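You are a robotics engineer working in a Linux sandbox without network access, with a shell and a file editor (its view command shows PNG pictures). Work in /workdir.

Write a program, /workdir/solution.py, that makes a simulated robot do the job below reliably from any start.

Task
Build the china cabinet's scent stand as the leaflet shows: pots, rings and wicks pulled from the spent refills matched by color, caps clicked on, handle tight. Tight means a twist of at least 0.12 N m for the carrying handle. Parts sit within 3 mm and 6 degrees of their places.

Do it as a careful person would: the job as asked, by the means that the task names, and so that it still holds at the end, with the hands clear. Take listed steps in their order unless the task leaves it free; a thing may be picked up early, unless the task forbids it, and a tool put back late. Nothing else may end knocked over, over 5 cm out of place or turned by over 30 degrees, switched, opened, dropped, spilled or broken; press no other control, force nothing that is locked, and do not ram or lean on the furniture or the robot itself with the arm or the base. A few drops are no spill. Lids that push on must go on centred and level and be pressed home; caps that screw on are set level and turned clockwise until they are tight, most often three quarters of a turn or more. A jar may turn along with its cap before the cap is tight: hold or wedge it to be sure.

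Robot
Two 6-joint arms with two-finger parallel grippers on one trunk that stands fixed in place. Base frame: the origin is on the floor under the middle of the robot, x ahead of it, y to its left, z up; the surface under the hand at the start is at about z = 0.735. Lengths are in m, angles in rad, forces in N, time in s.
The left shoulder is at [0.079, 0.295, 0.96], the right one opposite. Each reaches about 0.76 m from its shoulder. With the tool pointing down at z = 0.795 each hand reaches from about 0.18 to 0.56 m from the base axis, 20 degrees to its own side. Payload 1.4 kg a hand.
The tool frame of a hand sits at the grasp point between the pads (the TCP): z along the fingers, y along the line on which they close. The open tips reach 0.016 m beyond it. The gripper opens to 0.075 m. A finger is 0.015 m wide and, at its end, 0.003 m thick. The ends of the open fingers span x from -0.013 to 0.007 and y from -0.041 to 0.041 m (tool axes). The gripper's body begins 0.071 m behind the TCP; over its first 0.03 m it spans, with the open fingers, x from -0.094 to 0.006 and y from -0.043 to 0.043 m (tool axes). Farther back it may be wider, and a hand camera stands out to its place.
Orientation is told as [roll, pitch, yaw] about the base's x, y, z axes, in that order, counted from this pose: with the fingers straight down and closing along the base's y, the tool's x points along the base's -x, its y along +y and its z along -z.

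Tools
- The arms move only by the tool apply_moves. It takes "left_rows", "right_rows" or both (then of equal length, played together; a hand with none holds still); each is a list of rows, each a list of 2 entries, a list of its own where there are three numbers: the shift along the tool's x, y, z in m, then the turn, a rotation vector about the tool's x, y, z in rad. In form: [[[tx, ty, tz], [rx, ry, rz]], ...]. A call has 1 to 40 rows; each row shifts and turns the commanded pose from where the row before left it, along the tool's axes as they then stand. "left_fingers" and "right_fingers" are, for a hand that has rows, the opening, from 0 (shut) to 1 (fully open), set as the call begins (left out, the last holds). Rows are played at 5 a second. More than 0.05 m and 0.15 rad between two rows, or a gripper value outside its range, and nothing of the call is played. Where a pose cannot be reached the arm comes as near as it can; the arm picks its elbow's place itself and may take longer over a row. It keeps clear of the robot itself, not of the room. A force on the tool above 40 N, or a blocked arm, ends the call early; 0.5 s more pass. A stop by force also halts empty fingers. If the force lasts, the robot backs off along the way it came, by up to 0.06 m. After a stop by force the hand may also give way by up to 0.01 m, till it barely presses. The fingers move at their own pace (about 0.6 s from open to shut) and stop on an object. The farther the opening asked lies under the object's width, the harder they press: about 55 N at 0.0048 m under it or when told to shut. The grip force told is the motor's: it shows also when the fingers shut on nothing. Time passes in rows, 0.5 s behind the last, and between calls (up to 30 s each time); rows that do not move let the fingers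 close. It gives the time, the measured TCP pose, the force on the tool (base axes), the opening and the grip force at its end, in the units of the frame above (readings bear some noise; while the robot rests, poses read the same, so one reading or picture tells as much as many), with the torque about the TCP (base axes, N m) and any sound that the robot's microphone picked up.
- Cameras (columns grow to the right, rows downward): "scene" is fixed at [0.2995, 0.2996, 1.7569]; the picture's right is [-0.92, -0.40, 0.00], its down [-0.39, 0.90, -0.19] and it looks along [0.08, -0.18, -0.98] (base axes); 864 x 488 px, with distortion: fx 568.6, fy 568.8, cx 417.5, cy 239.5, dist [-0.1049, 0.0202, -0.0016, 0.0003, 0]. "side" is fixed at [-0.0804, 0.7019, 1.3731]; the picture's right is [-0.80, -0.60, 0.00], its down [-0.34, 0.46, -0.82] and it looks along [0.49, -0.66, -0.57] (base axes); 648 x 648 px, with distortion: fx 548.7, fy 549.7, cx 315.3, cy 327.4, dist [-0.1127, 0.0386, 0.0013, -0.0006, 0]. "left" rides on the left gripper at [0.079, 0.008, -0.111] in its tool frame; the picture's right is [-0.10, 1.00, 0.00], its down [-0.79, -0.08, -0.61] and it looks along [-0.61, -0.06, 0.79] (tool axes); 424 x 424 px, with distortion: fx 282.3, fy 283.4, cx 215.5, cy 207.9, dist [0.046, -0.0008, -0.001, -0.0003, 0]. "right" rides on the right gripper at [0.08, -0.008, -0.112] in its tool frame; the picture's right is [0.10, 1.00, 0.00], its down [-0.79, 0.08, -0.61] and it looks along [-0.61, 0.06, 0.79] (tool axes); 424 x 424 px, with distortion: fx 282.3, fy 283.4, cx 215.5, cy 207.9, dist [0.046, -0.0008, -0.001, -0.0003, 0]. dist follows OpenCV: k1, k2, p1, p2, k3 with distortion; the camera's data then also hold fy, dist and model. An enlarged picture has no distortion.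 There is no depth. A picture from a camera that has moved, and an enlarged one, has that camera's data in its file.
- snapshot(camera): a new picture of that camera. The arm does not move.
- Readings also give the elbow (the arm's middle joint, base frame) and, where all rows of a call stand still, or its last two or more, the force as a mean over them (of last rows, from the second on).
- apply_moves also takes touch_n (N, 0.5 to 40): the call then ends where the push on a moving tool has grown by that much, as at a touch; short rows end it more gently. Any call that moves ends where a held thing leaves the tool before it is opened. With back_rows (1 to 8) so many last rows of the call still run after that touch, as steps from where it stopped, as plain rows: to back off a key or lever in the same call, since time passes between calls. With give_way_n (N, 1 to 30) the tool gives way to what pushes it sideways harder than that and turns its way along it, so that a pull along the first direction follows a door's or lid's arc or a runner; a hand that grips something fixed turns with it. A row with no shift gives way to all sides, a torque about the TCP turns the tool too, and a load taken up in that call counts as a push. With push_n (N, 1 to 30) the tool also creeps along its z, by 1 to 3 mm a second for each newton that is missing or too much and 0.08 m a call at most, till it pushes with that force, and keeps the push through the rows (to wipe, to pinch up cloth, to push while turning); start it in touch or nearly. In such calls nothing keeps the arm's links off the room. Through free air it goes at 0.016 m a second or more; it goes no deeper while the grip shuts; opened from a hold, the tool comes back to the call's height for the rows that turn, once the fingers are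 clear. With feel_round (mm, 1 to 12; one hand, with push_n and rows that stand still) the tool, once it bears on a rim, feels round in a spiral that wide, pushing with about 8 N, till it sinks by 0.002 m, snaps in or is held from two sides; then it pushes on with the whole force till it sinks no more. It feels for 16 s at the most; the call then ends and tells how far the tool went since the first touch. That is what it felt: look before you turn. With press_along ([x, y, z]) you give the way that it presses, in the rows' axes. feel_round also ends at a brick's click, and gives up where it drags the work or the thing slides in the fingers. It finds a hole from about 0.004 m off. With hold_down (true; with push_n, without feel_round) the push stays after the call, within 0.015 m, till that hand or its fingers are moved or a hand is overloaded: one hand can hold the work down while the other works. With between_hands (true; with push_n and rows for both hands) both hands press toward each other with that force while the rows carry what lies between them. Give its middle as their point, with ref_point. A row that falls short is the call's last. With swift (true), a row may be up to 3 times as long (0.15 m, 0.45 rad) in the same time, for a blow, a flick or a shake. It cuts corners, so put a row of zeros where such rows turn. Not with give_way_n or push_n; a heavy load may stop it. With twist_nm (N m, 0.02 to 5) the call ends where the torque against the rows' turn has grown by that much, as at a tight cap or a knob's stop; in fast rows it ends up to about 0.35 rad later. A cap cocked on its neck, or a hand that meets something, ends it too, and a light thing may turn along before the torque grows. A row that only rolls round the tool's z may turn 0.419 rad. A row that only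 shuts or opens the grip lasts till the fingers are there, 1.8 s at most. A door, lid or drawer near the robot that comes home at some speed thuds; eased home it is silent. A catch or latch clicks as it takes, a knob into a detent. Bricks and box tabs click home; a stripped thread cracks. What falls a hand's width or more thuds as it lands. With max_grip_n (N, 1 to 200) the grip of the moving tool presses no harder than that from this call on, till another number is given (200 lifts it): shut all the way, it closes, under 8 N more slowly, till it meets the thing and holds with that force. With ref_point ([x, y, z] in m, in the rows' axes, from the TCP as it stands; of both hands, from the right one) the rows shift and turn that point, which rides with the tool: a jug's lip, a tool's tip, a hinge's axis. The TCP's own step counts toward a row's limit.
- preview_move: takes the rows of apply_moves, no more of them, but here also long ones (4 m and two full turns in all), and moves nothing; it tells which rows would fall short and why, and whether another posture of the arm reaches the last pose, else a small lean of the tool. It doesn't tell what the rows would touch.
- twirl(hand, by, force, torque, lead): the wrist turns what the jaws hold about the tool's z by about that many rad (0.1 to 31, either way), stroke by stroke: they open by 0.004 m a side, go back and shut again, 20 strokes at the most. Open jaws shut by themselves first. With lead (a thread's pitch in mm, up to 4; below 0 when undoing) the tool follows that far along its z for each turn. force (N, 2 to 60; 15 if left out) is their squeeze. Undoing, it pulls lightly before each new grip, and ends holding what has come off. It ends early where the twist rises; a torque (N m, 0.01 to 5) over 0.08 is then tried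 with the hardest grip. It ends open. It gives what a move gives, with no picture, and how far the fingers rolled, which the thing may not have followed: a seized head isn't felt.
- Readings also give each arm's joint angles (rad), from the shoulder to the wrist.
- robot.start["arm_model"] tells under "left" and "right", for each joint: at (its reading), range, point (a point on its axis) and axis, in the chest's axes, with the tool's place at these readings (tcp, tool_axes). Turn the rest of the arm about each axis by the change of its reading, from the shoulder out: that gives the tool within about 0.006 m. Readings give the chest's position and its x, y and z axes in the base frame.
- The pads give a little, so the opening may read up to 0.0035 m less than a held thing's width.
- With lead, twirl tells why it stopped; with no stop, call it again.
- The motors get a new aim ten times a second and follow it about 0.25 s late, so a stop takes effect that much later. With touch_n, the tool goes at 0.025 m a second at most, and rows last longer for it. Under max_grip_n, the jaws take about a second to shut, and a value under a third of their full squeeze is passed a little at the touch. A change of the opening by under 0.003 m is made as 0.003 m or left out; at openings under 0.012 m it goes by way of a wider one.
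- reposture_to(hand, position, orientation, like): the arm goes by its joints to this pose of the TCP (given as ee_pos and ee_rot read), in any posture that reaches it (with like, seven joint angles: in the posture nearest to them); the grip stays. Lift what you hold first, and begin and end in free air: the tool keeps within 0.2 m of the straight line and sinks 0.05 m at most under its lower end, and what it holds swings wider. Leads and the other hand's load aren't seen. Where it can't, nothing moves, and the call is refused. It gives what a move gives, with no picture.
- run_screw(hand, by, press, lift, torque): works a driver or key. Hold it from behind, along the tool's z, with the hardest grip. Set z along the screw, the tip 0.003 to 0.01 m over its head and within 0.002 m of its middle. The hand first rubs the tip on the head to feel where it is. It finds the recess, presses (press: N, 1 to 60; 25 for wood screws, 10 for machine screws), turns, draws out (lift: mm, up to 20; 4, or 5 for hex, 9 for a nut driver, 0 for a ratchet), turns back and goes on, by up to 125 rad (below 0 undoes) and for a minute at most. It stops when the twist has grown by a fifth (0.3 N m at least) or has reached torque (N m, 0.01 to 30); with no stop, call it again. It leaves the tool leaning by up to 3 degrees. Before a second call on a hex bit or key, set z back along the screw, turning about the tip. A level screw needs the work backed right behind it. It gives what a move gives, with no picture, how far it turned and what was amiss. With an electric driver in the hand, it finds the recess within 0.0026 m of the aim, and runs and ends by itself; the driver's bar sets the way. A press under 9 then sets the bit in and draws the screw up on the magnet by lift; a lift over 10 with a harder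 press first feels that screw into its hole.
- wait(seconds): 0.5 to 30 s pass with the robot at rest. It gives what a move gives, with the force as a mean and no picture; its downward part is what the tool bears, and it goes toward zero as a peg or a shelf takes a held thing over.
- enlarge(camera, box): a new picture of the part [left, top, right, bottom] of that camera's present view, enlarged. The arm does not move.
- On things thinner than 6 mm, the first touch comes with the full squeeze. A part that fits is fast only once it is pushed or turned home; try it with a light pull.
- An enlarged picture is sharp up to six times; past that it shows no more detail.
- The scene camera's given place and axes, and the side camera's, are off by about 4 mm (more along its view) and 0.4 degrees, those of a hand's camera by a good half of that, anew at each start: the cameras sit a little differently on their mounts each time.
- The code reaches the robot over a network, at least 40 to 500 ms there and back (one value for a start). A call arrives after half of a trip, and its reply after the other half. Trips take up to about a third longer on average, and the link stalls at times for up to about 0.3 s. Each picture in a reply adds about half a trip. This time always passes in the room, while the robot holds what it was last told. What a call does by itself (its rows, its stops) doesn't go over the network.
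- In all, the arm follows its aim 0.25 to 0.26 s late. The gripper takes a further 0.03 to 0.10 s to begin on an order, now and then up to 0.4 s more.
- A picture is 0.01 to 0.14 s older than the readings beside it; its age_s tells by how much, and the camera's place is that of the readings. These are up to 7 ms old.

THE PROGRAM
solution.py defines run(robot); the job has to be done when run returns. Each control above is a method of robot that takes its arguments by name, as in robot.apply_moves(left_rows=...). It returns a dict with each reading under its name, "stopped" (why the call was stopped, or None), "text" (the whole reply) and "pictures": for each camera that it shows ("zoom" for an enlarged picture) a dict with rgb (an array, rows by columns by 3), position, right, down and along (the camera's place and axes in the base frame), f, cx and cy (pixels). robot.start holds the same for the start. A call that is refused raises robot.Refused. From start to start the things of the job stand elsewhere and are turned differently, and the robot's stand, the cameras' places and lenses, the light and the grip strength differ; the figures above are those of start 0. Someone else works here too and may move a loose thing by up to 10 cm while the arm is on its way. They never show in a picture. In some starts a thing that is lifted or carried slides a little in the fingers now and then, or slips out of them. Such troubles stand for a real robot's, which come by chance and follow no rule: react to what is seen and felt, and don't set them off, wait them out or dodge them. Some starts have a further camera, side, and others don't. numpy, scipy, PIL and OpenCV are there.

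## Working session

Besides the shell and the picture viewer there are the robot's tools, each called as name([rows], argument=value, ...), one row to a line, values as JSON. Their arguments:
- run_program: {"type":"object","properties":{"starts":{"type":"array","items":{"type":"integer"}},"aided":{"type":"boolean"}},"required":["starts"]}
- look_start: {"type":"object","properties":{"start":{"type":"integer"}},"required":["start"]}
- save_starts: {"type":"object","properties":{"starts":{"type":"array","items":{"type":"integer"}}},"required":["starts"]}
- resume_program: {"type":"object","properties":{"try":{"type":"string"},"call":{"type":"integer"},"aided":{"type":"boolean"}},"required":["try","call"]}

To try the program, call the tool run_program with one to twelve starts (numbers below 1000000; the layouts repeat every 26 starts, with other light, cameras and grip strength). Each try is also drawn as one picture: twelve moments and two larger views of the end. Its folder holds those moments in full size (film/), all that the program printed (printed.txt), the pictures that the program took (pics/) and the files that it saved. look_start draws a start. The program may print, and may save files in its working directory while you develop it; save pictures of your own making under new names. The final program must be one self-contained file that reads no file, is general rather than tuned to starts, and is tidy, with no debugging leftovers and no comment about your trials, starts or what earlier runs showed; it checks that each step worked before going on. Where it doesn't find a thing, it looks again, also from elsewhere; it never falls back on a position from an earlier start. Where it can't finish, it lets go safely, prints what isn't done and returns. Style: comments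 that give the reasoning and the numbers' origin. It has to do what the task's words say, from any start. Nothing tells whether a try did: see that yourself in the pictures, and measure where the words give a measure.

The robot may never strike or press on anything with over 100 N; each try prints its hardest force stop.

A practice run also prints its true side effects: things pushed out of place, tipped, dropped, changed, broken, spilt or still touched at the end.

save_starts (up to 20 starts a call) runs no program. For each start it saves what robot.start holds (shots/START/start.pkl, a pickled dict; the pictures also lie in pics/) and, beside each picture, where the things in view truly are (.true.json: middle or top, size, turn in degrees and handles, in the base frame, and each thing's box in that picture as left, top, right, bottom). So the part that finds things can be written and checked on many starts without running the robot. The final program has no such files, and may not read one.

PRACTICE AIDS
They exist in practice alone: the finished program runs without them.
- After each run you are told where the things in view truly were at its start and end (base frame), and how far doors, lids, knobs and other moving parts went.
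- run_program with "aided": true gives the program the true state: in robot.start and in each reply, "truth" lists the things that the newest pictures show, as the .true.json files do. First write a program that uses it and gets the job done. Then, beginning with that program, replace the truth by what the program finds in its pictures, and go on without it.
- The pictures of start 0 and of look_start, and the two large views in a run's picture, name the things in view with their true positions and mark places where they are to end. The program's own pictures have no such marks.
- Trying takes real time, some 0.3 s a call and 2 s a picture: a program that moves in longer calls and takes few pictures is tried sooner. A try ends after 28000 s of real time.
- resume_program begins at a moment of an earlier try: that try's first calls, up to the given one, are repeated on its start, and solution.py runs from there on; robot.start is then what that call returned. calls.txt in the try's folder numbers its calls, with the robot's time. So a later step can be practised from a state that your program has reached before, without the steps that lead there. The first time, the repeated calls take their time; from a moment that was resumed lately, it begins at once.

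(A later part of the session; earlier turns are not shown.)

```bash
cd /workdir && cat src/a_base.py src/b_models.py
```

```text
import copy
from collections import namedtuple
from contextlib import suppress
from functools import cache, partial
from itertools import product

import cv2
import numpy as np
from scipy.optimize import linear_sum_assignment
from scipy.spatial import ConvexHull
from scipy.spatial.distance import cdist
from scipy.spatial.transform import Rotation

# ------------------------------------------------------------------ geometry

EYE = np.eye(3)
UP = EYE[2]
ZERO = np.zeros(3)
MM = 0.001
DEG = np.pi / 180
FINGERS_DOWN = np.diag([-1.0, 1.0, -1.0])


def turn(vector):
    return cv2.Rodrigues(np.asarray(vector, float))[0]


def turn_of(matrix):
    return Rotation.from_matrix(matrix).as_rotvec()


def norm(v):
    return np.linalg.norm(v, axis=-1)


def unit(v):
    v = np.asarray(v, float)
    return v / (norm(v)[..., None] + 1e-12)


def cross(a, b):
    a, b = np.asarray(a, float), np.asarray(b, float)
    return a.take((1, 2, 0), -1) * b.take((2, 0, 1), -1) - a.take((2, 0, 1), -1) * b.take((1, 2, 0), -1)


def flat(v):
    return np.array([v[0], v[1], 0.0])


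def heading(angle):
    return np.array([np.cos(angle), np.sin(angle), 0.0])


def angle_between(a, b):
    return np.arctan2(norm(cross(a, b)), np.dot(a, b))


def swing(a, b):
    """The shortest rotation that takes direction a to direction b."""
    axis = cross(a, b)
    if norm(axis) < 1e-9:
        axis = cross(a, EYE[np.argmin(np.abs(a))])
    return turn(unit(axis) * angle_between(a, b))


class Pose:
    def __init__(self, p=ZERO, R=EYE):
        self.p, self.R = np.array(p, float), np.array(R, float)

    def __matmul__(self, other):
        return Pose(self.p + self.R @ other.p, self.R @ other.R)

    def __call__(self, points):
        return self.p + np.asarray(points, float) @ self.R.T

    def __add__(self, shift):
        return Pose(self.p + shift, self.R)

    @property
    def z(self):
        return self.R[:, 2]

    def back(self, distance):
        return Pose(self.p - distance * self.z, self.R)

    def spun(self, angle):
        return Pose(self.p, self.R @ turn(UP * angle))

    def inv(self):
        return Pose(-self.p @ self.R, self.R.T)

    def moved(self, twist, pivot):
        """Turned about the pivot by twist[3:], then shifted by twist[:3]."""
        Q = turn(twist[3:])
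        return Pose(pivot + Q @ (self.p - pivot) + twist[:3], Q @ self.R)

    def since(self, other):
        """The twist about its own origin that takes `other` here."""
        return np.r_[self.p - other.p, turn_of(self.R @ other.R.T)]


def hand_down(yaw, lean=0.0):
    """Tool axes, fingers down; the camera is behind as seen along `yaw`, and a
    positive lean points the fingers forward (camera low, housing high)."""
    return turn(UP * yaw) @ turn([0, -lean, 0]) @ FINGERS_DOWN


# ---------------------------------------------------------------- kinematics
# Link lengths are read off robot.start["arm_model"]. Joint order here: heading,
# shoulder, elbow, wrist pitch, wrist swing, roll; signs are the same for both arms.

SHOULDER_OUT, UPPER_ARM, FOREARM = 0.020, 0.264, float(np.hypot(0.245, 0.060))
FOREARM_BEND = float(np.arctan2(0.060, 0.245))
WRIST, HAND, HAND_OFFSET = 0.074, 0.1664, 0.0439
# The joints' ranges, less a reserve; the elbow stays bent, as a straight arm is singular.
LEAST_BEND = 0.14
Q_LOW = np.array([-2.4, -1.2, 0.42, -1.47, -1.45, -2.0])
Q_HIGH = np.array([2.4, 2.0, 2.85, 1.47, 1.45, 2.0])
JOINT_SWEEP = np.array([0.5, 0.55, 0.4, 0.26, 0.18, 0.14])  # m that the hand may move per rad


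def forward(base, q):
    """Tool pose, and a point and the axis of each joint."""
    out, side = heading(q[0]), heading(q[0] + np.pi / 2)

    def along(angle):
        return out * np.sin(angle) + UP * np.cos(angle)

    pitch = q[1] + q[2] + q[3]
    shoulder = base + SHOULDER_OUT * out
    elbow = shoulder + UPPER_ARM * along(q[1])
    wrist = elbow + FOREARM * along(q[1] + q[2] - FOREARM_BEND)
    hub = wrist + WRIST * along(pitch)
    x0 = along(pitch + np.pi / 2)
    z = np.cos(q[4]) * along(pitch) - np.sin(q[4]) * side
    x = np.cos(q[5]) * x0 + np.sin(q[5]) * cross(z, x0)
    tool = Pose(hub + HAND * z + HAND_OFFSET * x, np.stack([x, cross(z, x), z], 1))
    return tool, np.array([base, shoulder, elbow, wrist, hub, hub]), np.array([UP, side, side, side, x0, z])


def inverse(base, tool):
    """Joint angles for a tool pose, whatever their ranges; an all but straight arm if it is too far."""
    x, z = tool.R[:, 0], tool.z
    hub = tool.p - HAND * z - HAND_OFFSET * x - base
    head = np.arctan2(hub[1], hub[0])
    out, side = heading(head), heading(head + np.pi / 2)
    pitch = np.arctan2(z @ out, z[2]) % (2 * np.pi)
    r, h = hub @ out - SHOULDER_OUT - WRIST * np.sin(pitch), hub[2] - WRIST * np.cos(pitch)
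    cosine = min(max((r * r + h * h - UPPER_ARM ** 2 - FOREARM ** 2) / (2 * UPPER_ARM * FOREARM), -1), np.cos(LEAST_BEND))
    bend = np.arccos(cosine)
    shoulder = np.arctan2(r, h) - np.arctan2(FOREARM * np.sin(bend), UPPER_ARM + FOREARM * cosine)
    x0 = out * np.cos(pitch) - UP * np.sin(pitch)
    return np.array([head, shoulder, bend + FOREARM_BEND, pitch - shoulder - bend - FOREARM_BEND,
                     -np.arcsin(np.clip(z @ side, -1, 1)), np.arctan2(x @ cross(z, x0), x @ x0)])


def jacobian(base, q):
    tool, points, axes = forward(base, q)
    return np.vstack([cross(axes, tool.p - points).T, axes.T])


def awkwardness(q):
    """A posture's cost: near the joints' ends, or with the wrist twisted."""
    slack = np.minimum(q - Q_LOW, Q_HIGH - q)
    return 10 * (np.maximum(0.35 - slack, 0) ** 2).sum() + 0.12 * q[4] ** 2 + 0.08 * q[5] ** 2


# ------------------------------------------------------------------ pictures


class View:
    """A picture with its camera."""

    def __init__(self, picture, pose=None):
        self.rgb = picture["rgb"]
        self.height, self.width = self.rgb.shape[:2]
        self.smooth = cv2.GaussianBlur(self.rgb.astype(np.float32), (0, 0), 0.7)
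        u, _, vt = np.linalg.svd(np.stack([picture[k] for k in ("right", "down", "along")], 1))
        self.pose = pose or Pose(picture["position"], u @ vt)
        self.f = np.array([picture["f"], picture.get("fy", picture["f"])])
        self.centre = np.array([picture["cx"], picture["cy"]])
        self.dist = np.array(picture.get("dist", np.zeros(5)), float)

    def placed(self, pose):
        other = copy.copy(self)
        other.pose = pose
        return other

    def depth(self, points):
        return (np.asarray(points) - self.pose.p) @ self.pose.z

    def pixel(self, points):
        local = (np.asarray(points) - self.pose.p) @ self.pose.R
        xy = local[..., :2] / np.maximum(local[..., 2:], 0.005)
        r2 = np.minimum((xy * xy).sum(-1, keepdims=True), 1.5)
        k1, k2, p1, p2 = self.dist[:4]
        skew = np.array([p2, p1])
        return self.centre + self.f * (xy * (1 + k1 * r2 + k2 * r2 * r2 + 2 * (xy @ skew)[..., None]) + r2 * skew)

    def inside(self, points, border=3):
        uv = self.pixel(points)
        limit = np.array([self.width, self.height]) - 1 - border
        return ((uv > border) & (uv < limit)).all(-1) & (self.depth(points) > 0.02)

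    def ray(self, uv):
        K = np.array([[self.f[0], 0, self.centre[0]], [0, self.f[1], self.centre[1]], [0, 0, 1]])
        xy = cv2.undistortPoints(np.asarray(uv, float).reshape(1, 1, 2), K, self.dist)[0, 0]
        return unit(self.pose.R @ np.r_[xy, 1])

    def on_plane(self, uv, z):
        d = self.ray(uv)
        return self.pose.p + d * (z - self.pose.p[2]) / d[2]

    def sample(self, uv, image=None):
        uv = uv.astype(np.float32)
        return cv2.remap(self.smooth if image is None else image, uv[..., 0], uv[..., 1],
                         cv2.INTER_LINEAR, borderMode=cv2.BORDER_REPLICATE)

    def outline(self, points):
        return cv2.convexHull(self.pixel(points).astype(np.float32))

    def box_round(self, points, least=72):
        """A square box for enlarge that holds the points, within the picture."""
        uv = self.pixel(np.reshape(points, (-1, 3)))
        size = int(np.clip(np.ptp(uv, axis=0).max() + 2, least, min(self.width, self.height)))
        corner = np.clip((uv.min(0) + uv.max(0) - size) / 2, 0, [self.width - size, self.height - size]).astype(int)
        return [int(v) for v in (*corner, *(corner + size))]


def within(outlines, uv):
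    """Whether a pixel is in one of the outlines, or less than 4 pixels from it."""
    return any(cv2.pointPolygonTest(outline, (float(uv[0]), float(uv[1])), True) > -4 for outline in outlines)


# --------------------------------------------------------------- edge fitting
# A model's edges are rows of 12: point, tangent, a direction across the edge, and
# the change of colour expected in that direction (zeros: any change).

BRIGHTER = np.ones(3) / 3
ANY = ZERO
# The four hues as the logarithm of red, green and blue over their mean, measured on the rings.
CHROMAS = {"red": (0.50, -0.21, -0.29), "yellow": (0.35, 0.20, -0.55), "green": (-0.16, 0.28, -0.12),
           "purple": (0.04, -0.24, 0.20)}
HUES = {name: unit(chroma) for name, chroma in CHROMAS.items()}


def edge_rows(points, tangents, across, change):
    return np.hstack([np.broadcast_to(a, np.shape(points)) for a in (points, tangents, across, change)])


def posed_edges(edges, pose):
    return np.hstack([pose(edges[:, :3]), edges[:, 3:6] @ pose.R.T, edges[:, 6:9] @ pose.R.T, edges[:, 9:]])


def spokes(n):
    a = np.linspace(0, 2 * np.pi, n, endpoint=False)
    return np.stack([np.cos(a), np.sin(a), 0 * a], 1)


def edge_normals(view, edges):
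    points = edges[:, :3]
    uv = view.pixel(points)
    normal = unit(view.pixel(points + 1e-4 * edges[:, 3:6]) - uv)[:, ::-1] * [1, -1]
    outward = ((view.pixel(points + 1e-4 * edges[:, 6:9]) - uv) * normal).sum(1)
    return uv, normal * np.where(outward < 0, -1, 1)[:, None]


def seek_edges(view, edges, reach):
    """How far along its normal each edge lies in the picture, and whether it was found."""
    uv, normal = edge_normals(view, edges)
    steps = np.arange(-reach - 1, reach + 1.01, 0.5)
    line = uv[:, None] + normal[:, None] * steps[None, :, None]
    along = (normal[:, ::-1] * [-1, 1])[:, None]
    profile = (view.sample(line - along) + view.sample(line) + view.sample(line + along)) / 3
    slope, steps, change = profile[:, 2:] - profile[:, :-2], steps[1:-1], edges[:, None, 9:]
    # Edges of any polarity are capped, so that a glint does not outbid a nearer, faint outline.
    strength = np.where(change.any(2), (slope * change).sum(2), norm(slope) / np.sqrt(3))
    peak = np.zeros(strength.shape, bool)
    peak[:, 1:-1] = (strength[:, 1:-1] >= strength[:, :-2]) & (strength[:, 1:-1] >= strength[:, 2:])
    merit = np.where(change.any(2), strength, np.sqrt(np.abs(strength))) * peak * np.exp(-0.5 * (steps / reach) ** 2)
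    k, i = np.clip(merit.argmax(1), 1, len(steps) - 2), np.arange(len(uv))
    a, b, c = strength[i, k - 1], strength[i, k], strength[i, k + 1]
    offset = steps[k] + 0.25 * np.clip((a - c) / np.minimum(a - 2 * b + c, -1e-6), -2, 2)
    return uv, normal, offset, peak[i, k] & (b > 2.0)  # 2 grey levels a pixel is above the grain


class Fit:
    """Fits a rigid model to a view.

    model(eye) gives the edges that face an eye (in the model's frame); shown(view, points)
    tells which points nothing else hides. `spread` is the prior's covariance for a twist
    about `pivot`; `reaches` are the search ranges in pixels. Without `ranging`, the model's
    apparent size is not taken to tell its distance.
    """

    def __init__(self, view, model, pose, spread, reaches, pivot=None, shown=None, start=None, ranging=True):
        pivot = pose.p if pivot is None else pivot
        prior = np.linalg.inv(spread)
        twist = np.zeros(6) if start is None else np.array(start, float)
        for reach in reaches:
            J, miss, self.count = self.linearise(view, model, pose.moved(twist, pivot), pivot + twist[:3], reach, shown)
            if not ranging:
                ahead = unit(pivot - view.pose.p)
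                J[:, :3] -= np.outer(J[:, :3] @ ahead, ahead)
            step = np.zeros(6)
            for scale in (reach, reach / 2, reach / 4, reach / 4):
                weight = 1 / (1 + ((miss - J @ step) / max(scale, 0.6)) ** 2) ** 2
                information = (J.T * weight) @ J
                step = np.linalg.solve(information + prior, (J.T * weight) @ miss - prior @ twist)
            twist = np.r_[twist[:3] + step[:3], turn_of(turn(step[3:]) @ turn(twist[3:]))]
            self.hits = int((np.abs(miss - J @ step) < 0.9).sum())
        self.twist, self.pose = twist, pose.moved(twist, pivot)
        self.covariance = np.linalg.inv(information + prior)
        self.share = self.hits / max(self.count, 12)

    @staticmethod
    def linearise(view, model, pose, pivot, reach, shown):
        edges = posed_edges(model(pose.inv()(view.pose.p)), pose)
        edges = edges[view.inside(edges[:, :3])]
        if shown and len(edges):
            edges = edges[shown(view, edges[:, :3])]
        if not len(edges):
            return np.zeros((0, 6)), np.zeros(0), 0
        uv, normal, offset, found = seek_edges(view, edges, reach)
        points = edges[:, :3]
        G = np.stack([((view.pixel(points + 1e-5 * e) - uv) * normal).sum(1) * 1e5 for e in EYE], 1)
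        return np.hstack([G, cross(points - pivot, G)])[found], offset[found], len(edges)


def spreads(shift, rotation, axes=EYE):
    """The covariance of a twist with these deviations along and about the axes."""
    both = np.kron(np.eye(2), axes)
    return both * np.r_[np.broadcast_to(shift, 3), np.broadcast_to(rotation, 3)] ** 2 @ both.T


# ------------------------------------------------------------- coarse matching
# Before edges can be fitted, a model is slid over maps of clues. Each of its marks reads one map.

WAYS = 8  # the first maps hold edges, by their direction
WHITE, GLASS, BUSY, DARK, TINTED = range(WAYS, WAYS + 5)
TINT = {name: TINTED + 1 + i for i, name in enumerate(HUES)}


def ramp(x, low, high):
    return np.clip((x - low) / (high - low), 0, 1)


def blur(image, sigma):
    return cv2.GaussianBlur(image, (0, 0), sigma)


def lattice(*axes):
    return np.stack(np.meshgrid(*axes, indexing="ij"), -1).reshape(-1, len(axes))


def span(half, step):
    return np.arange(-round(half / step), round(half / step) + 1) * step


class Clues:
    """Maps of a view, each from 0 to 1. Colours count against `grey`, the mat's, which takes
    out the light and the camera's cast. Marks may be `slack` pixels off."""

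    def __init__(self, view, grey, slack):
        log = np.log((view.smooth + 6) / (grey + 6)).astype(np.float32)
        gx, gy = (cv2.Sobel(log, -1, *order, scale=1 / 8) for order in ((1, 0), (0, 1)))
        xx, xy, yy = (gx * gx).mean(2), (gx * gy).mean(2), (gy * gy).mean(2)
        disc = cv2.getStructuringElement(cv2.MORPH_ELLIPSE, (2 * slack + 1,) * 2)
        maps = []
        for angle in np.arange(WAYS, dtype=np.float32) * 2 * np.pi / WAYS:
< truncated lines 371-383 >
... yy) / 2, xy), 0))
        tinted = np.max(tints, 0)
        ground = cv2.medianBlur(np.clip(128 + 100 * light, 0, 255).astype(np.uint8), 91) / np.float32(100) - 1.28
        maps += [ramp(light, 0.1, 0.35) * ramp(strength, 0.2, 0.12), np.maximum(olive, tinted), ramp(busy, 0.015, 0.045),
                 ramp(ground - light, 0.03, 0.18), tinted, *tints]
        self.view, self.maps, self.chroma = view, np.array(maps, np.float32), chroma

    def read(self, points, layers, shifts):
        """What each mark reads at each shift; 0 outside the picture."""
        uv = self.view.pixel(points + shifts[:, None]).round().astype(int)
        within = np.clip(uv, 0, [self.view.width - 1, self.view.height - 1])
        return self.maps[layers, within[..., 1], within[..., 0]] * (uv == within).all(-1)

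    def rate(self, marks, pose, shifts, shown=None):
        """How well a model matches at each shift, from 0 to 1. marks(eye) gives groups of
        (weight, map, points) or (weight, None, edges); a weight below 0 asks for absence."""
        total, weights = np.zeros(len(shifts)), 1e-6
        for weight, layers, rows in marks(pose.inv()(self.view.pose.p)):
            if layers is None:
                rows = posed_edges(rows, pose)
                normal = edge_normals(self.view, rows)[1]
                points, layers = rows[:, :3], (np.arctan2(normal[:, 1], normal[:, 0]) * WAYS / np.pi).round() % WAYS
            else:
                points = pose(rows)
            seen = self.view.inside(points + shifts.mean(0)) & (shown(self.view, points) if shown and len(points) else True)
            if seen.any():
                weight *= min(seen.sum() / 8, 1)  # a glimpse counts for less
                layers = np.broadcast_to(layers, seen.shape)[seen].astype(int)
                mean = self.read(points[seen], layers, shifts).mean(1)
                total += abs(weight) * np.log(0.2 + (mean if weight > 0 else 1 - mean))
                weights += abs(weight)
        # A geometric mean, so that one group that is quite missing tells against the match.
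        return (np.exp(total / weights) - 0.2) * (weights > 1e-3)

    def search(self, marks, poses, shifts, shown=None, handicap=0):
        """The best match among all these poses at all these shifts, as (score, pose)."""
        scores = np.array([self.rate(marks, pose, shifts, shown) for pose in poses])
        i, k = np.unravel_index((scores - handicap).argmax(), scores.shape)
        return scores[i, k], poses[i] + shifts[k]
# --------------------------------------------------------------------- models
# Sizes were measured from enlarged pictures of the parts. Heights are in the base frame.

TABLE_Z, MAT_Z, PLATE_Z = 0.735, 0.743, 0.759
PLATE_HALF, RING_OUT, RING_TOP = 0.0745, 0.043, 0.0072
MAT_HALF = np.array([0.16, 0.40])
# The leaflet: origin mid-way along its lower edge, leaning back along x.
LEAFLET_HALF, LEAFLET_RISE = 0.2125, np.array([0.140, 0, 0.268])
LEAFLET_SKIN = np.array([share * LEAFLET_RISE + [0, y, 0] for share in np.linspace(0, 1, 31) ** 1.3
                         for y in np.linspace(-LEAFLET_HALF, LEAFLET_HALF, 43)])
RING_CORNERS = {"red": (-1, 1), "yellow": (1, 1), "green": (-1, -1), "purple": (1, -1)}


def stand_edges(eye, corners=RING_CORNERS):
    """Rings (outer wall, chamfer, inner wall) and the plate's far edges; origin on the plate."""
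    out, e = [], spokes(40)
    for colour, corner in corners.items():
        for radius, z, sign, low, high in ((0.0245, RING_TOP, -1, -99, -0.05), (0.0245, 0, -1, 0.05, 99),
                                           (0.0198, 0, 1, -99, -0.05), (0.0214, RING_TOP, 1, 1.0, 99),
                                           (0.0198, 0.0053, 1, 0.05, 0.7)):
            points = np.r_[corner, 0] * RING_OUT + radius * e + z * UP
            facing = ((eye - points) * e).sum(1) / max(eye[2] - z, 0.005)
            out.append(edge_rows(points, cross(UP, e), e, sign * HUES[colour])[(facing > low) & (facing < high)])
    for e in spokes(4):
        if eye @ e < PLATE_HALF:
            along = cross(UP, e)
            out.append(edge_rows(PLATE_HALF * e + np.linspace(-0.068, 0.068, 30)[:, None] * along, along, e, -BRIGHTER))
    return np.vstack(out)


def stand_marks(eye):
    return [(1, TINT[colour], np.r_[corner, 0] * RING_OUT + 0.0225 * spokes(8) + RING_TOP * UP)
            for colour, corner in RING_CORNERS.items()]


def border(*corners, spacing=0.012):
    """Straight edges from corner to corner."""
    corners = np.array(corners, float)
    return np.vstack([edge_rows(np.linspace(a, b, int(norm(b - a) / spacing) + 2)[1:-1], unit(b - a), cross(b - a, UP), ANY)
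                      for a, b in zip(corners, corners[1:])])


def mat_edges(eye):
    return border(*(np.r_[MAT_HALF * corner, 0] for corner in ((1, 1), (-1, 1), (-1, -1), (1, -1), (1, 1))), spacing=0.025)


def leaflet_edges(eye):
    """Its lower half; the top is often out of the picture."""
    end = LEAFLET_HALF * EYE[1]
    return border(end + LEAFLET_RISE / 2, end, -end, LEAFLET_RISE / 2 - end)


def leaflet_marks(eye):
    """A white sheet with drawings on it, and none in front of its lower edge."""
    face = np.array([share * LEAFLET_RISE + [0, y, 0] for share in (0.12, 0.22, 0.32) for y in span(0.18, 0.03)])
    front = lattice([-0.012, -0.03], span(0.2, 0.03), [0])
    return [(6, None, leaflet_edges(eye)), (1, WHITE, face), (3, BUSY, face), (-1, WHITE, front), (-2, BUSY, front)]


def finger_edges(eye):
    """Outline of the fully open fingers as the hand's camera sees it (tool frame, mm)."""
    inner = np.array([(-8.9, 37.6, 12), (-14.6, 37.3, 4), (-20.4, 37.3, -4), (-26.2, 37.45, -12)]) * MM
    outer = np.array([(6, 40.55, 12), (6, 41.6, 6), (6, 42.65, 0), (6, 47.3, -18), (6, 49.85, -24),
                      (6, 52.35, -30), (6, 54.9, -36), (6, 57.4, -42)]) * MM
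    tip = np.array([(5.5, y, 15.4) for y in (38.3, 38.5, 38.7)]) * MM
    out = []
    for side in (-1, 1):
        for points, across in ((inner, -side * EYE[1]), (outer, side * EYE[1]), (tip, UP)):
            points = points * [1, side, 1]
            out.append(edge_rows(points, unit(np.gradient(points, axis=0)), across, BRIGHTER))
    return np.vstack(out)


SLOT_PITCH = 30 * DEG
RIBS, HOOPS = "ribs", "hoops"  # zones with edges along the axis, and round it


class Solid:
    """A turned part, in mm: its profile as (radius, height) from its foot up; its visible circles
    as (radius, height, direction of the surface's normal in degrees above level); and what it
    looks like, as zones of (weight, map, from height, to height). `slots` are edges in its wall."""

    def __init__(self, name, profile, circles=(), zones=(), slots=np.zeros((0, 12))):
        self.name, self.slots = name, slots
        self.r, self.z = np.array(profile, float).T * MM
        self.circles = [(r * MM, z * MM, a * DEG) for r, z, a in circles]
        self.zones, self.height, self.radius = zones, self.z[-1], self.r.max()
        # Points on its skin, about 5 mm apart, and their normals.
        knots = np.c_[np.r_[0, self.r, 0], np.r_[0, self.z, self.height]]
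        length = np.r_[0, np.cumsum(norm(np.diff(knots, axis=0)))]
        skin, normals = [], []
        for at in (np.arange(int(length[-1] / 0.0045)) + 0.5) * length[-1] / int(length[-1] / 0.0045):
            i = np.searchsorted(length, at) - 1
            dr, dz = unit(knots[i + 1] - knots[i])
            r, z = knots[i] + (at - length[i]) * np.array([dr, dz])
            e = spokes(int(r * 1200) + 3)
            skin.append(r * e + z * UP)
            normals.append(dz * e - dr * UP)
        self.skin, self.normals = np.vstack(skin), np.vstack(normals)

    def distance(self, points):
        z = points[:, 2]
        return np.hypot(np.maximum(norm(points[:, :2]) - np.interp(z, self.z, self.r), 0), z - np.clip(z, 0, self.height))

    def holds(self, points, margin=0.0):
        z = points[..., 2]
        return ((norm(points[..., :2]) < np.interp(z, self.z, self.r) + margin)
                & (z > self.z[0] - margin) & (z < self.height + margin))

    def hides(self, eye, points, margin=0.0, gap=0.0):
        """Which points the part hides from the eye (all in its own frame)."""
        ray = eye - points
        length, middle = norm(ray), UP * (self.z[0] + self.height) / 2
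        nearest = ((middle - points) * ray).sum(1) / length
        size = np.hypot(self.radius, self.height - middle[2]) + margin
        ahead = np.clip(nearest[:, None] + size * np.linspace(-1, 1, 48), gap, length[:, None])
        return self.holds(points[:, None] + unit(ray)[:, None] * ahead[..., None], margin).any(1)

    def outline(self, eye, spacing=2 * MM):
        """The two grazing lines of each conical stretch."""
        out, far, toward = [], max(norm(eye[:2]), 1e-6), np.arctan2(eye[1], eye[0])
        for r0, z0, r1, z1 in zip(self.r, self.z, self.r[1:], self.z[1:]):
            length = np.hypot(r1 - r0, z1 - z0)
            slope = (r1 - r0) / max(z1 - z0, 1e-6)
            cosine = (r0 + slope * (eye[2] - z0)) / far
            if abs(cosine) < 1 and length > 0.6 * spacing:
                n = int(round(length / spacing))
                share = (np.arange(n)[:, None] + 0.5) / n
                for e in (heading(toward + np.arccos(cosine)), heading(toward - np.arccos(cosine))):
                    a, b = r0 * e + z0 * UP, r1 * e + z1 * UP
                    out.append(edge_rows(a + share * (b - a), unit(b - a), e - slope * UP, ANY))
        return out

    def edges(self, eye):
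        out = self.outline(eye)
        for r, z, tilt in self.circles:
            e = spokes(max(12, int(r * 2500)))
            points = r * e + z * UP
            facing = (unit(eye - points) * (e * np.cos(tilt) + UP * np.sin(tilt))).sum(1) > 0.1
            out.append(edge_rows(points, cross(UP, e), e, ANY)[facing])
        edges = np.vstack(out + [np.zeros((0, 12))])
        return edges[~self.hides(eye, edges[:, :3], -0.25 * MM, 1.5 * MM)]

    def close_edges(self, eye):
        """From close by there are also the slots, and the outline where it runs round the axis."""
        e, out = spokes(48), []
        slopes = unit(np.c_[np.diff(self.z), -np.diff(self.r)])
        for r, z, below, above in zip(self.r[1:], self.z[1:], slopes, slopes[1:]):
            sight = eye - r * e - z * UP
            sight = np.c_[(sight * e).sum(1), sight[:, 2]]
            if below[1] < above[1] < 0.9:
                out.append(edge_rows(r * e + z * UP, cross(UP, e), e, ANY)[(sight @ below) * (sight @ above) < 0])
        edges = np.vstack(out + [np.zeros((0, 12))])
        facing = (unit(eye - self.slots[:, :3]) * cross(self.slots[:, 3:6], self.slots[:, 6:9])).sum(1) > 0.12
        return np.vstack([self.edges(eye), edges[~self.hides(eye, edges[:, :3], -0.25 * MM, 1.5 * MM)], self.slots[facing]])

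    def coloured(self, eye):
        """What shows of the zone that has the part's hue, be it only a sliver."""
        heights = [zone[2:] for zone in self.zones if zone[1] == TINTED] + [(0, 0)]
        skin = self.skin[(self.skin[:, 2] > heights[0][0] * MM) & (self.skin[:, 2] < heights[0][1] * MM)]
        return skin[~self.hides(eye, skin, -0.25 * MM, 1.5 * MM)]

    def marks(self, eye):
        facing = (unit(eye - self.skin) * self.normals).sum(1) > 0.3
        facing[facing] = ~self.hides(eye, self.skin[facing], -0.25 * MM, 1.5 * MM)
        around = unit(cross(UP, self.skin))
        groups = [(3, None, self.edges(eye))]
        for weight, layer, low, high, *beside in self.zones:
            zone = (self.skin[:, 2] >= low * MM) & (self.skin[:, 2] <= high * MM)
            if beside:
                halo = (self.skin + beside[0] * MM * self.normals)[zone][::3]
                groups.append((weight, layer, halo[~self.hides(eye, 2 * halo - eye, 0.7 * beside[0] * MM)]))
                continue
            zone &= facing
            points, rising = self.skin[zone], cross(self.normals[zone], around[zone])
            if layer in (RIBS, HOOPS):
                lines = (rising, around[zone]) if layer == RIBS else (around[zone], rising)
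                layer, points = None, edge_rows(points, *lines, ANY)
            groups.append((weight, layer, points))
        return groups

    def close_marks(self, eye):
        """From close by, against any background, only edges and hue can be trusted."""
        return [(3, None, self.close_edges(eye))] + [group for group in self.marks(eye) if group[1] == TINTED]


def cap_slots():
    """Three staggered rows of 12, each half as wide as their pitch; (radius, height) of both ends in mm."""
    out = []
    for row, (low, high) in enumerate((((15.75, 10.65), (15.75, 17.55)), ((15.75, 19.6), (15.55, 26.5)), ((15.3, 28.55), (13.45, 34.5)))):
        for first in (np.arange(12) + row / 2) * SLOT_PITCH:
            corners = np.array([r * heading(first + share * SLOT_PITCH) + z * UP
                                for (r, z), share in ((low, 0), (low, 0.5), (high, 0.5), (high, 0))]) * MM
            normal = unit(cross(corners[1] - corners[0], corners[3] - corners[0]))
            for a, b in zip(corners, np.roll(corners, -1, 0)):
                out.append(edge_rows(a + np.outer((0.3, 0.7), b - a), unit(b - a), cross(normal, unit(b - a)), ANY))
    return np.vstack(out)


POT = Solid("pot", [(19, 0), (19, 8), (20.2, 12), (21.3, 17), (21.6, 27), (21.4, 36), (20.5, 42.2), (17.1, 51.3),
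             (12.45, 51.31), (12.45, 60.3)],
            [(19, 0, 0), (19, 8.1, 0), (20.5, 42.2, 0), (17.1, 51.3, 60), (12.45, 51.3, 40), (12.45, 60.3, 90),
             (7.5, 60.3, 90)], [(1, TINTED, 9, 41), (2, WHITE, 43, 61), (-1, BUSY, 43, 52)])
FLASK = [(18.5, 0), (20.7, 3), (20.7, 30), (19.3, 36), (16, 41), (12, 45), (9.6, 49), (9.6, 61)]
FLASK_ZONES = [(1, GLASS, 0, 45), (-1, WHITE, 0, 45), (1, WHITE, 60.9, 61.1)]
BOTTLE = Solid("empty refill", FLASK, [(9.6, 61, 90), (3.7, 61, 90)], FLASK_ZONES)
REFILL = Solid("refill", FLASK + [(3.5, 61.01), (3.5, 85)], [(9.6, 61, 90), (3.5, 85, 90)], FLASK_ZONES + [(2, TINTED, 63, 86)])
WICK = Solid("wick", [(3.5, 0), (3.5, 80)], [(3.5, 80, 90), (3.5, 0, 0)], [(2, TINTED, 57, 81), (1, WHITE, 0, 53)])
STUD = Solid("stud", [(11.5, 0), (11.5, 2), (2.5, 2.01), (2.5, 15)])
CAP = Solid("cap", [(16.4, 0), (16.4, 2), (15.7, 4), (15.6, 24), (15.2, 28.5), (13.4, 34.5), (10.1, 38.5), (6, 41.2), (1, 42)],
            [(16.4, 0, 0), (13.85, 0, -90)],
            [(3, BUSY, 0, 42), (1.5, WHITE, 0, 42), (2, RIBS, 11, 35), (-1, HOOPS, 3, 9), (1, HOOPS, 36, 41), (-2, BUSY, 0, 42, 8), (2, DARK, 0, 42, 5)],
            cap_slots())
HANDLE = Solid("handle", [(11, 0), (11, 2.5), (8.5, 8), (7, 13), (5.5, 25), (4.2, 45), (5, 60), (5.9, 86), (4, 92.5), (6.5, 98),
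                (13, 104), (14.3, 108), (14.3, 120), (12, 125), (6.5, 129), (1, 130)], [(11, 0, 0)],
               [(3, BUSY, 112, 130), (4, WHITE, 112, 130), (1, RIBS, 118, 128), (-2, BUSY, 0, 130, 8), (-2, DARK, 100, 130, 5)])
```

```bash
cd /workdir && cat src/c_room.py src/d_arm.py
```

```text
# ------------------------------------------------------------------ clearances
# The room is a cloud of surface points; a hand is a few convex pieces.

BEVELS = unit([d for d in np.ndindex(3, 3, 3) if d != (1, 1, 1)] - np.ones(3))


class Convex:
    def __init__(self, corners):
        self.corners = np.array(corners, float) * MM
        facets = np.unique(ConvexHull(self.corners).equations[:, :3].round(3), axis=0)
        self.normals = np.vstack([unit(facets), BEVELS])
        self.extent = (self.corners @ self.normals.T).max(0)
        # Points on its skin, about 1 cm apart, for when it is the obstacle.
        grid = np.stack(np.meshgrid(*[np.linspace(a, b, int((b - a) / 0.01) + 2) for a, b in
                                      zip(self.corners.min(0), self.corners.max(0))]), -1).reshape(-1, 3)
        self.skin = np.vstack([self.corners, grid[np.abs(self.distance(grid) + 0.002) < 0.005]])

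    def distance(self, points):
        """Never more than the true distance; negative inside."""
        return (points @ self.normals.T - self.extent).max(-1)

    def hides(self, eye, points, margin):
        """Which lines from the eye to the points pass through it."""
        slope, room = (points - eye) @ self.normals.T + 1e-12, self.extent + margin - self.normals @ eye
        cut = room / slope
        return np.where(slope < 0, cut, 0).max(1) < np.minimum(np.where(slope > 0, cut, 1).min(1), 1)


def block(xs, ys, zs):
    return [(x, y, z) for x in xs for y in ys for z in zs]


def drum(x, radius, zs):
    return [(x + radius * e[0], radius * e[1], z) for e in spokes(8) for z in zs]


# Tool frame, mm. A finger's y counts outward from its pad.
FINGER = [Convex(block((-6, 6.5), (0, 3.5), [16]) + block((-26, 6.5), (0, 8), [-12])),
          Convex(block((-26, 6.5), (0, 8), [-12]) + block((-50, 6.5), (0, 20), [-42])),
          Convex(block((-50, 6.5), (0, 20), [-42]) + block((-88, 6.5), (0, 27), (-58, -71)))]
HOUSING = [Convex(block((-94, 6.5), (-46, 46), (-68, -88))),
           Convex(drum(-44, 33, (-88, -198)) + block([-90], (-20, 20), (-88, -112))),
           Convex(block((-15, 80), (-12, 12), (-119, -132))),
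           Convex(block((73, 101), (-20, 20), (-105, -136)))]


FINGER_CORNERS = np.unique(np.vstack([c.corners for c in FINGER]), axis=0)
HOUSING_CORNERS = np.vstack([c.corners for c in HOUSING])
LINK_RADIUS = 0.042
DECK = Convex(block((-150, 165), (-435, 435), (700, 828)))  # the robot's own, triangulated in two cameras


def whole_hand(finger, housing, opening):
    finger = finger + [0, opening / 2, 0]
    return np.vstack([finger, finger * [1, -1, 1], housing])


def finger_gaps(points, opening):
    """Distances from points in the tool frame to the fingers."""
    folded = np.c_[points[:, 0], np.abs(points[:, 1]) - opening / 2, points[:, 2]]
    return np.concatenate([c.distance(folded) for c in FINGER])


def link_points(base, q):
    """Points along the upper arm, the forearm, the wrist and the wrist's motor."""
    _, points, axes = forward(base, q)
    knots = np.vstack([points[1:5], points[4] - 0.065 * axes[4]])
    return np.vstack([np.linspace(a, b, n) for a, b, n in zip(knots, knots[1:], (8, 8, 3, 3))])


class Thing:
    """A part; its frame has its origin at the foot and z along its axis."""

    def __init__(self, solid, pose, colour=None):
        self.solid, self.pose, self.colour = solid, pose, colour
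        self.home, self.away = None, False  # where a refill has to stand again, and whether it was taken from there
        self.perched = False  # on the stand, but not home

    def __str__(self):
        return f"{self.colour or ''} {self.solid.name}".strip()

    @property
    def middle(self):
        return self.pose(UP * self.solid.height / 2)

    @property
    def upright(self):
        return self.pose.z[2] > 0.9

    def found_at(self, pose):
        """A spin about its own axis can't be seen; as long as the thing stands, it is taken to last."""
        if self.pose and self.upright and pose.z[2] > 0.9:
            pose = Pose(pose.p, swing(self.pose.z, pose.z) @ self.pose.R)
        self.pose = pose
        if self.upright and not self.away:
            self.home = Pose(pose.p, swing(pose.z, UP) @ pose.R)


class Room:
    def __init__(self):
        self.stand = self.mat = self.leaflet = None
        self.loose, self.built = [], []  # things on the table, and on the stand
        self.turns, self.tight = 0.0, False  # of the handle
        self.shunned = []  # poses of the tool that have led to a setback
        # Things whose place is not known; at first, all that the leaflet lists.
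        self.missing = [Thing(solid, None, colour) for solid in (POT, REFILL) for colour in HUES]
        self.missing += [Thing(solid, None) for solid in (CAP, CAP, CAP, CAP, HANDLE)]

    @property
    def things(self):
        return self.loose + self.built

    def placed(self, solid, colour=None):
        return next((t for t in self.built if t.solid is solid and t.colour == colour), None)

    def move_stand(self, pose):
        for thing in self.built:
            thing.pose = pose @ self.stand.inv() @ thing.pose
        self.stand = pose

    def ring(self, colour):
        return self.stand @ Pose(np.r_[RING_CORNERS[colour], 0] * RING_OUT)

    def ground(self, points, margin=0.0):
        """Height of the table, the mat or the rings under the points."""
        def over(pose, half):
            return (np.abs(pose.inv()(points)[..., :2]) < half + margin).all(-1)

        return np.where(over(self.stand, PLATE_HALF), PLATE_Z + RING_TOP,
                        np.where(over(self.mat, MAT_HALF), MAT_Z, TABLE_Z))


class Space:
    """What one arm has to keep clear of."""

    FAR = 0.03  # gaps are not told apart beyond this

    def __init__(self, room, arm, without=(), other=True):
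        self.room, self.arm = room, arm
        cloud = [t.pose(t.solid.skin) for t in room.things if t not in without]
        cloud += [room.stand(STUD.skin)] + ([room.leaflet(LEAFLET_SKIN)] if room.leaflet else [])
        self.cloud = np.vstack(cloud + ([arm.other.skin()] if other else []))

    def gap(self, q, tool, opening, load=None, grazing=1):
        """The least distance from the arm, and from a load (solid, pose in the tool), to anything.
        The fingers' height over the ground counts `grazing` times."""
        local = tool.inv()(self.cloud)
        near = local[(np.abs(local - [0, 0, -0.09]) < [0.135, opening / 2 + 0.075, 0.135]).all(1)]
        corners = tool(whole_hand(FINGER_CORNERS, HOUSING_CORNERS, opening))
        links = link_points(self.arm.base, q)
        own, links = np.vstack([links[:8], self.arm.base - np.outer((0.04, 0.08, 0.12), UP)]), links[5:]
        high = self.cloud[self.cloud[:, 2] > links[:, 2].min() - LINK_RADIUS - self.FAR]
        gaps = [finger_gaps(near, opening)] + [c.distance(near) for c in HOUSING]
        heights = corners[:, 2] - self.room.ground(corners, 0.005)
        heights[:2 * len(FINGER_CORNERS)] *= grazing
        gaps += [heights, DECK.distance(corners), cdist(corners, own) - LINK_RADIUS,
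                 cdist(links, high) - LINK_RADIUS, links[:, 2] - PLATE_Z - LINK_RADIUS]
        if load:
            solid, held = load
            skin = (tool @ held)(solid.skin[::3])
            gaps += [solid.distance(held.inv()(local)), skin[:, 2] - self.room.ground(skin, 0.005), DECK.distance(skin)]
        return min(g.min(initial=self.FAR) for g in gaps)

    def route(self, start, goal, opening, load):
        """A clear way between two postures, as joint angles close together: the straight one,
        else one that swings up or in at either end. None if there is none."""
        def gap(q):
            return self.gap(q, self.arm.true_at(q), opening, load)

        ends = [min(gap(q) - MM, 0.02) for q in (start, goal)]
        chance = np.random.default_rng(0)
        for trial in range(150):
            size = min(0.12 * trial, 0.45)
            detour = size * (np.array([0, -0.9, 0.3, 0.2, 0, 0])
                             + chance.normal(size=(2, 6)) * min(trial / 12, 1) * [0.5, 0.5, 0.8, 0.8, 0.4, 0.4])
            knots = np.clip([start, start + detour[0], goal + detour[1], goal], Q_LOW, Q_HIGH)
            knots[0] = start
            for _ in range(2):  # cut the corners, as the arm will
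                inner = np.stack([0.8 * knots[:-1] + 0.2 * knots[1:], 0.2 * knots[:-1] + 0.8 * knots[1:]], 1)
                knots = np.vstack([start, inner.reshape(-1, 6), goal])
            travelled = np.r_[0, np.cumsum(np.abs(np.diff(knots, axis=0)) @ JOINT_SWEEP + 1e-9)]
            at = np.linspace(0, travelled[-1], int(travelled[-1] / 0.02) + 2)
            way = np.stack([np.interp(at, travelled, column) for column in knots.T], 1)
            # The gap asked for grows from what the ends have to 2 cm.
            wanted = np.minimum(np.minimum(ends[0] + 0.12 * at, ends[1] + 0.12 * at[::-1]), 0.02 if trial < 80 else 0.01)
            if all(gap(way[i]) >= wanted[i] for i in chance.permutation(len(way))):
                return way
        return None
# ------------------------------------------------------------------- the arms

FULL_OPENING = 0.075
# What the readings miss, as 16 numbers: six joint offsets, the sag of four joints (rad per
# N m of their load), a shift of the whole arm, and a turn of the camera on its mount.
ERROR_MEAN = np.r_[np.zeros(6), 0.0005, 0.003, 0.002, 0.0005, np.zeros(6)]
ERROR_SPREAD = np.r_[np.array([1, 1, 1.2, 2.5, 2.5, 3]) * DEG, 0.0007, 0.0012, 0.002, 0.0015,
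                     [8 * MM] * 3, [0.25 * DEG] * 3]
UNEXPLAINED = spreads(0.7 * MM, 0.15 * DEG)  # what that model leaves over
LINK_WEIGHTS = np.array([15, 10, 5, 4, 7.0])  # N; rough ones do, the sag figures take up their scale
STIFFNESS = np.array([80, 80, 80, 10, 10, 10.0])


class Trouble(Exception):
    """A step did not go as planned."""


class Arm:
    """One arm: its readings, where it truly is, and its moves. Poses are true ones unless
    they are called `read` or `aim` (the commanded pose)."""

    def __init__(self, robot, name):
        self.robot, self.name, self.other = robot, name, None
        self.side = 1 if name == "left" else -1
        self.base = np.array(robot.start["arm_model"][name]["point"][0]) * [1, 1, 0] + robot.start["chest position"]
        # Out to its own side: clear of the other arm and of the scene camera's view.
        self.rest = np.array([1.0 * self.side, -0.25, 2.1, 1.2, 0, 0])
        self.errors, self.covariance = ERROR_MEAN.copy(), np.diag(ERROR_SPREAD ** 2)
        self.local = np.zeros(6)  # what the last picture showed beyond those errors
        self.thing = self.held = self.errand = None  # what it holds, that thing's pose in the tool, and what for
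        self.setbacks = 0  # since it took that thing
        self.heard = ""  # sounds during its own moves
        self.grey = None  # the mat as its camera shows it
        self.take(robot.start)
        self.aim = self.read
        self.wide = View(robot.start["pictures"][name])
        self.mount = self.read.inv() @ self.wide.pose

    def take(self, reply):
        name, sign = self.name, -self.side
        self.read = Pose(reply[name + "_ee_pos"],
                         Rotation.from_euler("xyz", reply[name + "_ee_rot"]).as_matrix() @ FINGERS_DOWN)
        j = reply[name + "_joint angles"]
        self.q = np.array([sign * j[0], j[1], j[3], j[4], sign * (j[5] - np.pi / 2), sign * j[6]])
        self.force = np.array(reply[name + "_wrist_force"])
        self.torque = np.array(reply[name + "_ft_torque"])
        self.width, self.reply = reply[name + "_width"], reply

    def call(self, control, **arguments):
        try:
            reply = getattr(self.robot, control)(**arguments)
        except self.robot.Refused as refusal:
            raise Trouble(f"{control} was refused: {refusal}")
        self.take(reply)
        self.other.take(reply)
        self.heard += " ".join(line for line in reply["text"].splitlines() if line.startswith("heard"))
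        return reply

    # ---- where the hand truly is

    def loads(self, q):
        """The torque of the arm's weight on each joint."""
        tool, points, axes = forward(self.base, q)
        centres = np.vstack([(points[1:4] + points[2:5]) / 2, points[4], points[4] + 0.07 * tool.z])
        beyond = np.triu(np.ones((4, 5))) * LINK_WEIGHTS
        moments = beyond @ centres - beyond.sum(1)[:, None] * points[1:5]
        return (cross(moments, -UP) * axes[1:5]).sum(1)

    def joint_errors(self, q):
        return self.errors[:6] + np.r_[0, self.errors[6:10] * self.loads(q), 0]

    def true_at(self, q):
        return forward(self.base + self.errors[10:13], q + self.joint_errors(q))[0]

    @property
    def modelled(self):
        return self.read.moved(self.true_at(self.q).since(forward(self.base, self.q)[0]), self.read.p)

    @property
    def pose(self):
        pose = self.modelled
        return pose.moved(self.local, pose.p)

    @property
    def camera(self):
        """The camera in the tool frame."""
        return Pose(R=turn(self.errors[13:])) @ self.mount

    @property
    def load(self):
        return self.thing and (self.thing.solid, self.held)

    @property
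    def parked(self):
        return np.abs(self.q - self.rest)[:3].max() < 0.15

    @property
    def lost(self):
        return self.thing is not None and self.width < 0.002

    def joints_for(self, target, reserve=0.0):
        """Joint readings at which the hand truly is at the target, or None."""
        q = inverse(self.base + self.errors[10:13], target)
        if q[2] < FOREARM_BEND + 1.01 * LEAST_BEND or (q < Q_LOW - 0.2).any() or (q > Q_HIGH + 0.2).any():
            return None
        q = q - self.joint_errors(q)
        return q if (q >= Q_LOW + reserve).all() and (q <= Q_HIGH - reserve).all() else None

    def skin(self):
        """Points on the arm and its load."""
        tool = self.pose
        hand = whole_hand(*(np.vstack([c.skin for c in part]) for part in (FINGER, HOUSING)), self.width)
        links = (link_points(self.base, self.q)[:, None] + LINK_RADIUS * BEVELS).reshape(-1, 3)
        return np.vstack([tool(hand), links] + ([(tool @ self.held)(self.thing.solid.skin)] if self.thing else []))

    def look(self, points=None, least=72):
        """A picture of the hand's camera, enlarged round the points if there are any."""
        pose = self.pose @ self.camera
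        if points is None:
            return View(self.robot.snapshot(camera=self.name)["pictures"][self.name], pose)
        box = self.wide.placed(pose).box_round(points, least)
        return View(self.robot.enlarge(camera=self.name, box=box)["pictures"]["zoom"], pose)

    def hides(self, view, points, margin=MM):
        """Which points this hand hides in a view."""
        to_tool = self.pose.inv()
        eye, points = to_tool(view.pose.p), to_tool(points)
        hidden = [c.hides(eye, points, margin) for c in HOUSING[:2]]
        for side in (-1, 1):
            mirror, pad = np.array([1, side, 1]), np.array([0, self.width / 2, 0])
            hidden += [c.hides(eye * mirror - pad, points * mirror - pad, margin) for c in FINGER]
        return np.any(hidden, 0)

    def find_fingers(self, views):
        """Corrects the camera's place on the hand. In the mean of several pictures the room
        blurs away and the open fingers stay sharp."""
        mean = self.wide.placed(self.mount)
        mean.smooth = np.mean([v.smooth for v in views], 0)
        fit = Fit(mean, finger_edges, Pose(), spreads(6 * MM, 0.23 * DEG), (12, 8, 5, 3, 2))
        if fit.share > 0.6:
            self.mount = self.mount + -fit.twist[:3]
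        return fit.share > 0.6

    def locate(self, view, model, pose, shown=None, start=None):
        """Finds the hand from a picture of a model whose pose is known, learns from that,
        and returns the view with its camera put right (None if the model wasn't seen)."""
        tool, joints = self.modelled, jacobian(self.base, self.q)
        J = np.hstack([joints, joints[:, 1:5] * self.loads(self.q), np.eye(6)[:, :3], np.vstack([0 * EYE, tool.R])])
        view = view.placed(tool @ self.camera)
        prior = J @ self.covariance @ J.T + UNEXPLAINED
        attempt = partial(Fit, view, model, pose, prior, pivot=tool.p, shown=shown, start=start and start(view, tool.p))
        fit = attempt((6, 4, 3, 2))
        if fit.share < 0.55 or start:
            fit = max(fit, attempt((12, 8, 5, 3, 2, 2)), key=lambda fit: fit.share)
        if fit.hits < 30 or fit.share < 0.35:
            return None
        # The model seeming to move one way is the hand having moved the other way.
        true = pose @ fit.pose.inv() @ tool
        gain = self.covariance @ J.T @ np.linalg.inv(prior)
        self.errors = self.errors + gain @ true.since(tool)
        self.covariance = self.covariance - gain @ (prior - fit.covariance) @ gain.T
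        camera = true @ tool.inv() @ view.pose
        self.local = (camera @ self.camera.inv()).since(self.modelled)
        return view.placed(camera)

    # ---- moves

    def play(self, aims, opening=None, **options):
        """Plays commanded poses as rows, as far as the joints go."""
        aims = [forward(self.base, np.clip(inverse(self.base, aim), Q_LOW - 0.05, Q_HIGH + 0.05))[0] for aim in aims]
        if opening is not None:
            options[self.name + "_fingers"] = float(np.clip(opening / FULL_OPENING, 0, 1))
        for first in range(0, len(aims), 40):
            poses = [self.aim] + aims[first:first + 40]
            steps = [a.inv() @ b for a, b in zip(poses, poses[1:])]
            rows = [[step.p.tolist(), turn_of(step.R).tolist()] for step in steps]
            reply = self.call("apply_moves", **{self.name + "_rows": rows}, **options)
            self.aim = poses[-1]
            if reply["stopped"] or "out of reach" in reply["text"]:
                note('stop', self, reply["text"], rows, poses)
                self.aim = self.read
                raise Trouble(f"the {self.name} arm stopped: {reply['stopped'] or 'out of reach'}")
            for arm in (self, self.other):
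                if arm.lost:
                    raise Trouble(f"the {arm.thing} has slipped from the {arm.name} hand")

    def line(self, aim, step=0.02):
        """Commanded poses from the present one straight to `aim`, eased at both ends."""
        twist = aim.since(self.aim)
        n = int(np.ceil(max(norm(twist[:3]) / step, norm(twist[3:]) / min(8 * step, 0.09), 1e-6)))
        shares = (1 - np.cos(np.pi * np.arange(1, n + 1) / n)) / 2
        return [self.aim.moved(twist * s, self.aim.p) for s in shares]

    def follow(self, way, pace=1.0):
        """Runs along joint angles at up to 0.2 m/s and 0.65 rad/s."""
        poses = [forward(self.base, q)[0] for q in way]
        steps = np.array([b.since(a) for a, b in zip(poses, poses[1:])])
        rows = np.r_[0, np.cumsum(np.maximum(norm(steps[:, :3]) / 0.04, norm(steps[:, 3:]) / 0.13) / pace + 1e-9)]
        n = int(rows[-1]) + 4
        speeds = np.minimum(np.minimum(np.arange(n) + 1, n - np.arange(n)), 4.0)
        at = np.cumsum(speeds) / speeds.sum() * rows[-1]
        way = np.stack([np.interp(at, rows, column) for column in np.transpose(way)], 1)
        # The command stands a little off the readings; that offset fades along the way.
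        offset = self.aim.since(poses[0])
        aims = [forward(self.base, q)[0] for q in way]
        self.play([aim.moved(offset * (1 - (i + 1) / n), aim.p) for i, aim in enumerate(aims)])
        self.local = np.zeros(6)

    def go(self, target, step=0.02, **options):
        self.play(self.line(self.aim.moved(target.since(self.pose), self.aim.p), step), **options)

    def shift(self, vector, step=0.02, **options):
        self.play(self.line(self.aim + vector, step), **options)

    def settle(self, target, within=0.6 * MM, point=ZERO, tries=6):
        """In free air: nudges the command until a point of the tool is at its target.
        Friction leaves about 1 mm after each move, so this may take a few."""
        for _ in range(tries):
            now = self.pose
            miss, twist = target(point) - now(point), target.since(now)[3:]
            if norm(miss * [1, 1, 0.4]) < within and norm(twist) < 0.8 * DEG:
                break
            self.play(self.line(self.aim.moved(np.r_[0.75 * miss, 0.7 * twist], self.aim(point)), 0.004))

    def grip(self, opening, **options):
        self.play([self.aim], opening, **options)

    def straining(self, rest, force, point):
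        """The command under which the soft joints, kept at `rest`, push a point of the tool
        with just this force. Merely aiming deeper would also push sideways and twist."""
        torques = jacobian(self.base, self.q).T @ np.r_[force, cross(self.read.R @ point, force)]
        strained = forward(self.base, self.q + torques / STIFFNESS)[0]
        return rest.moved(strained.since(forward(self.base, self.q)[0]), rest.p)
```

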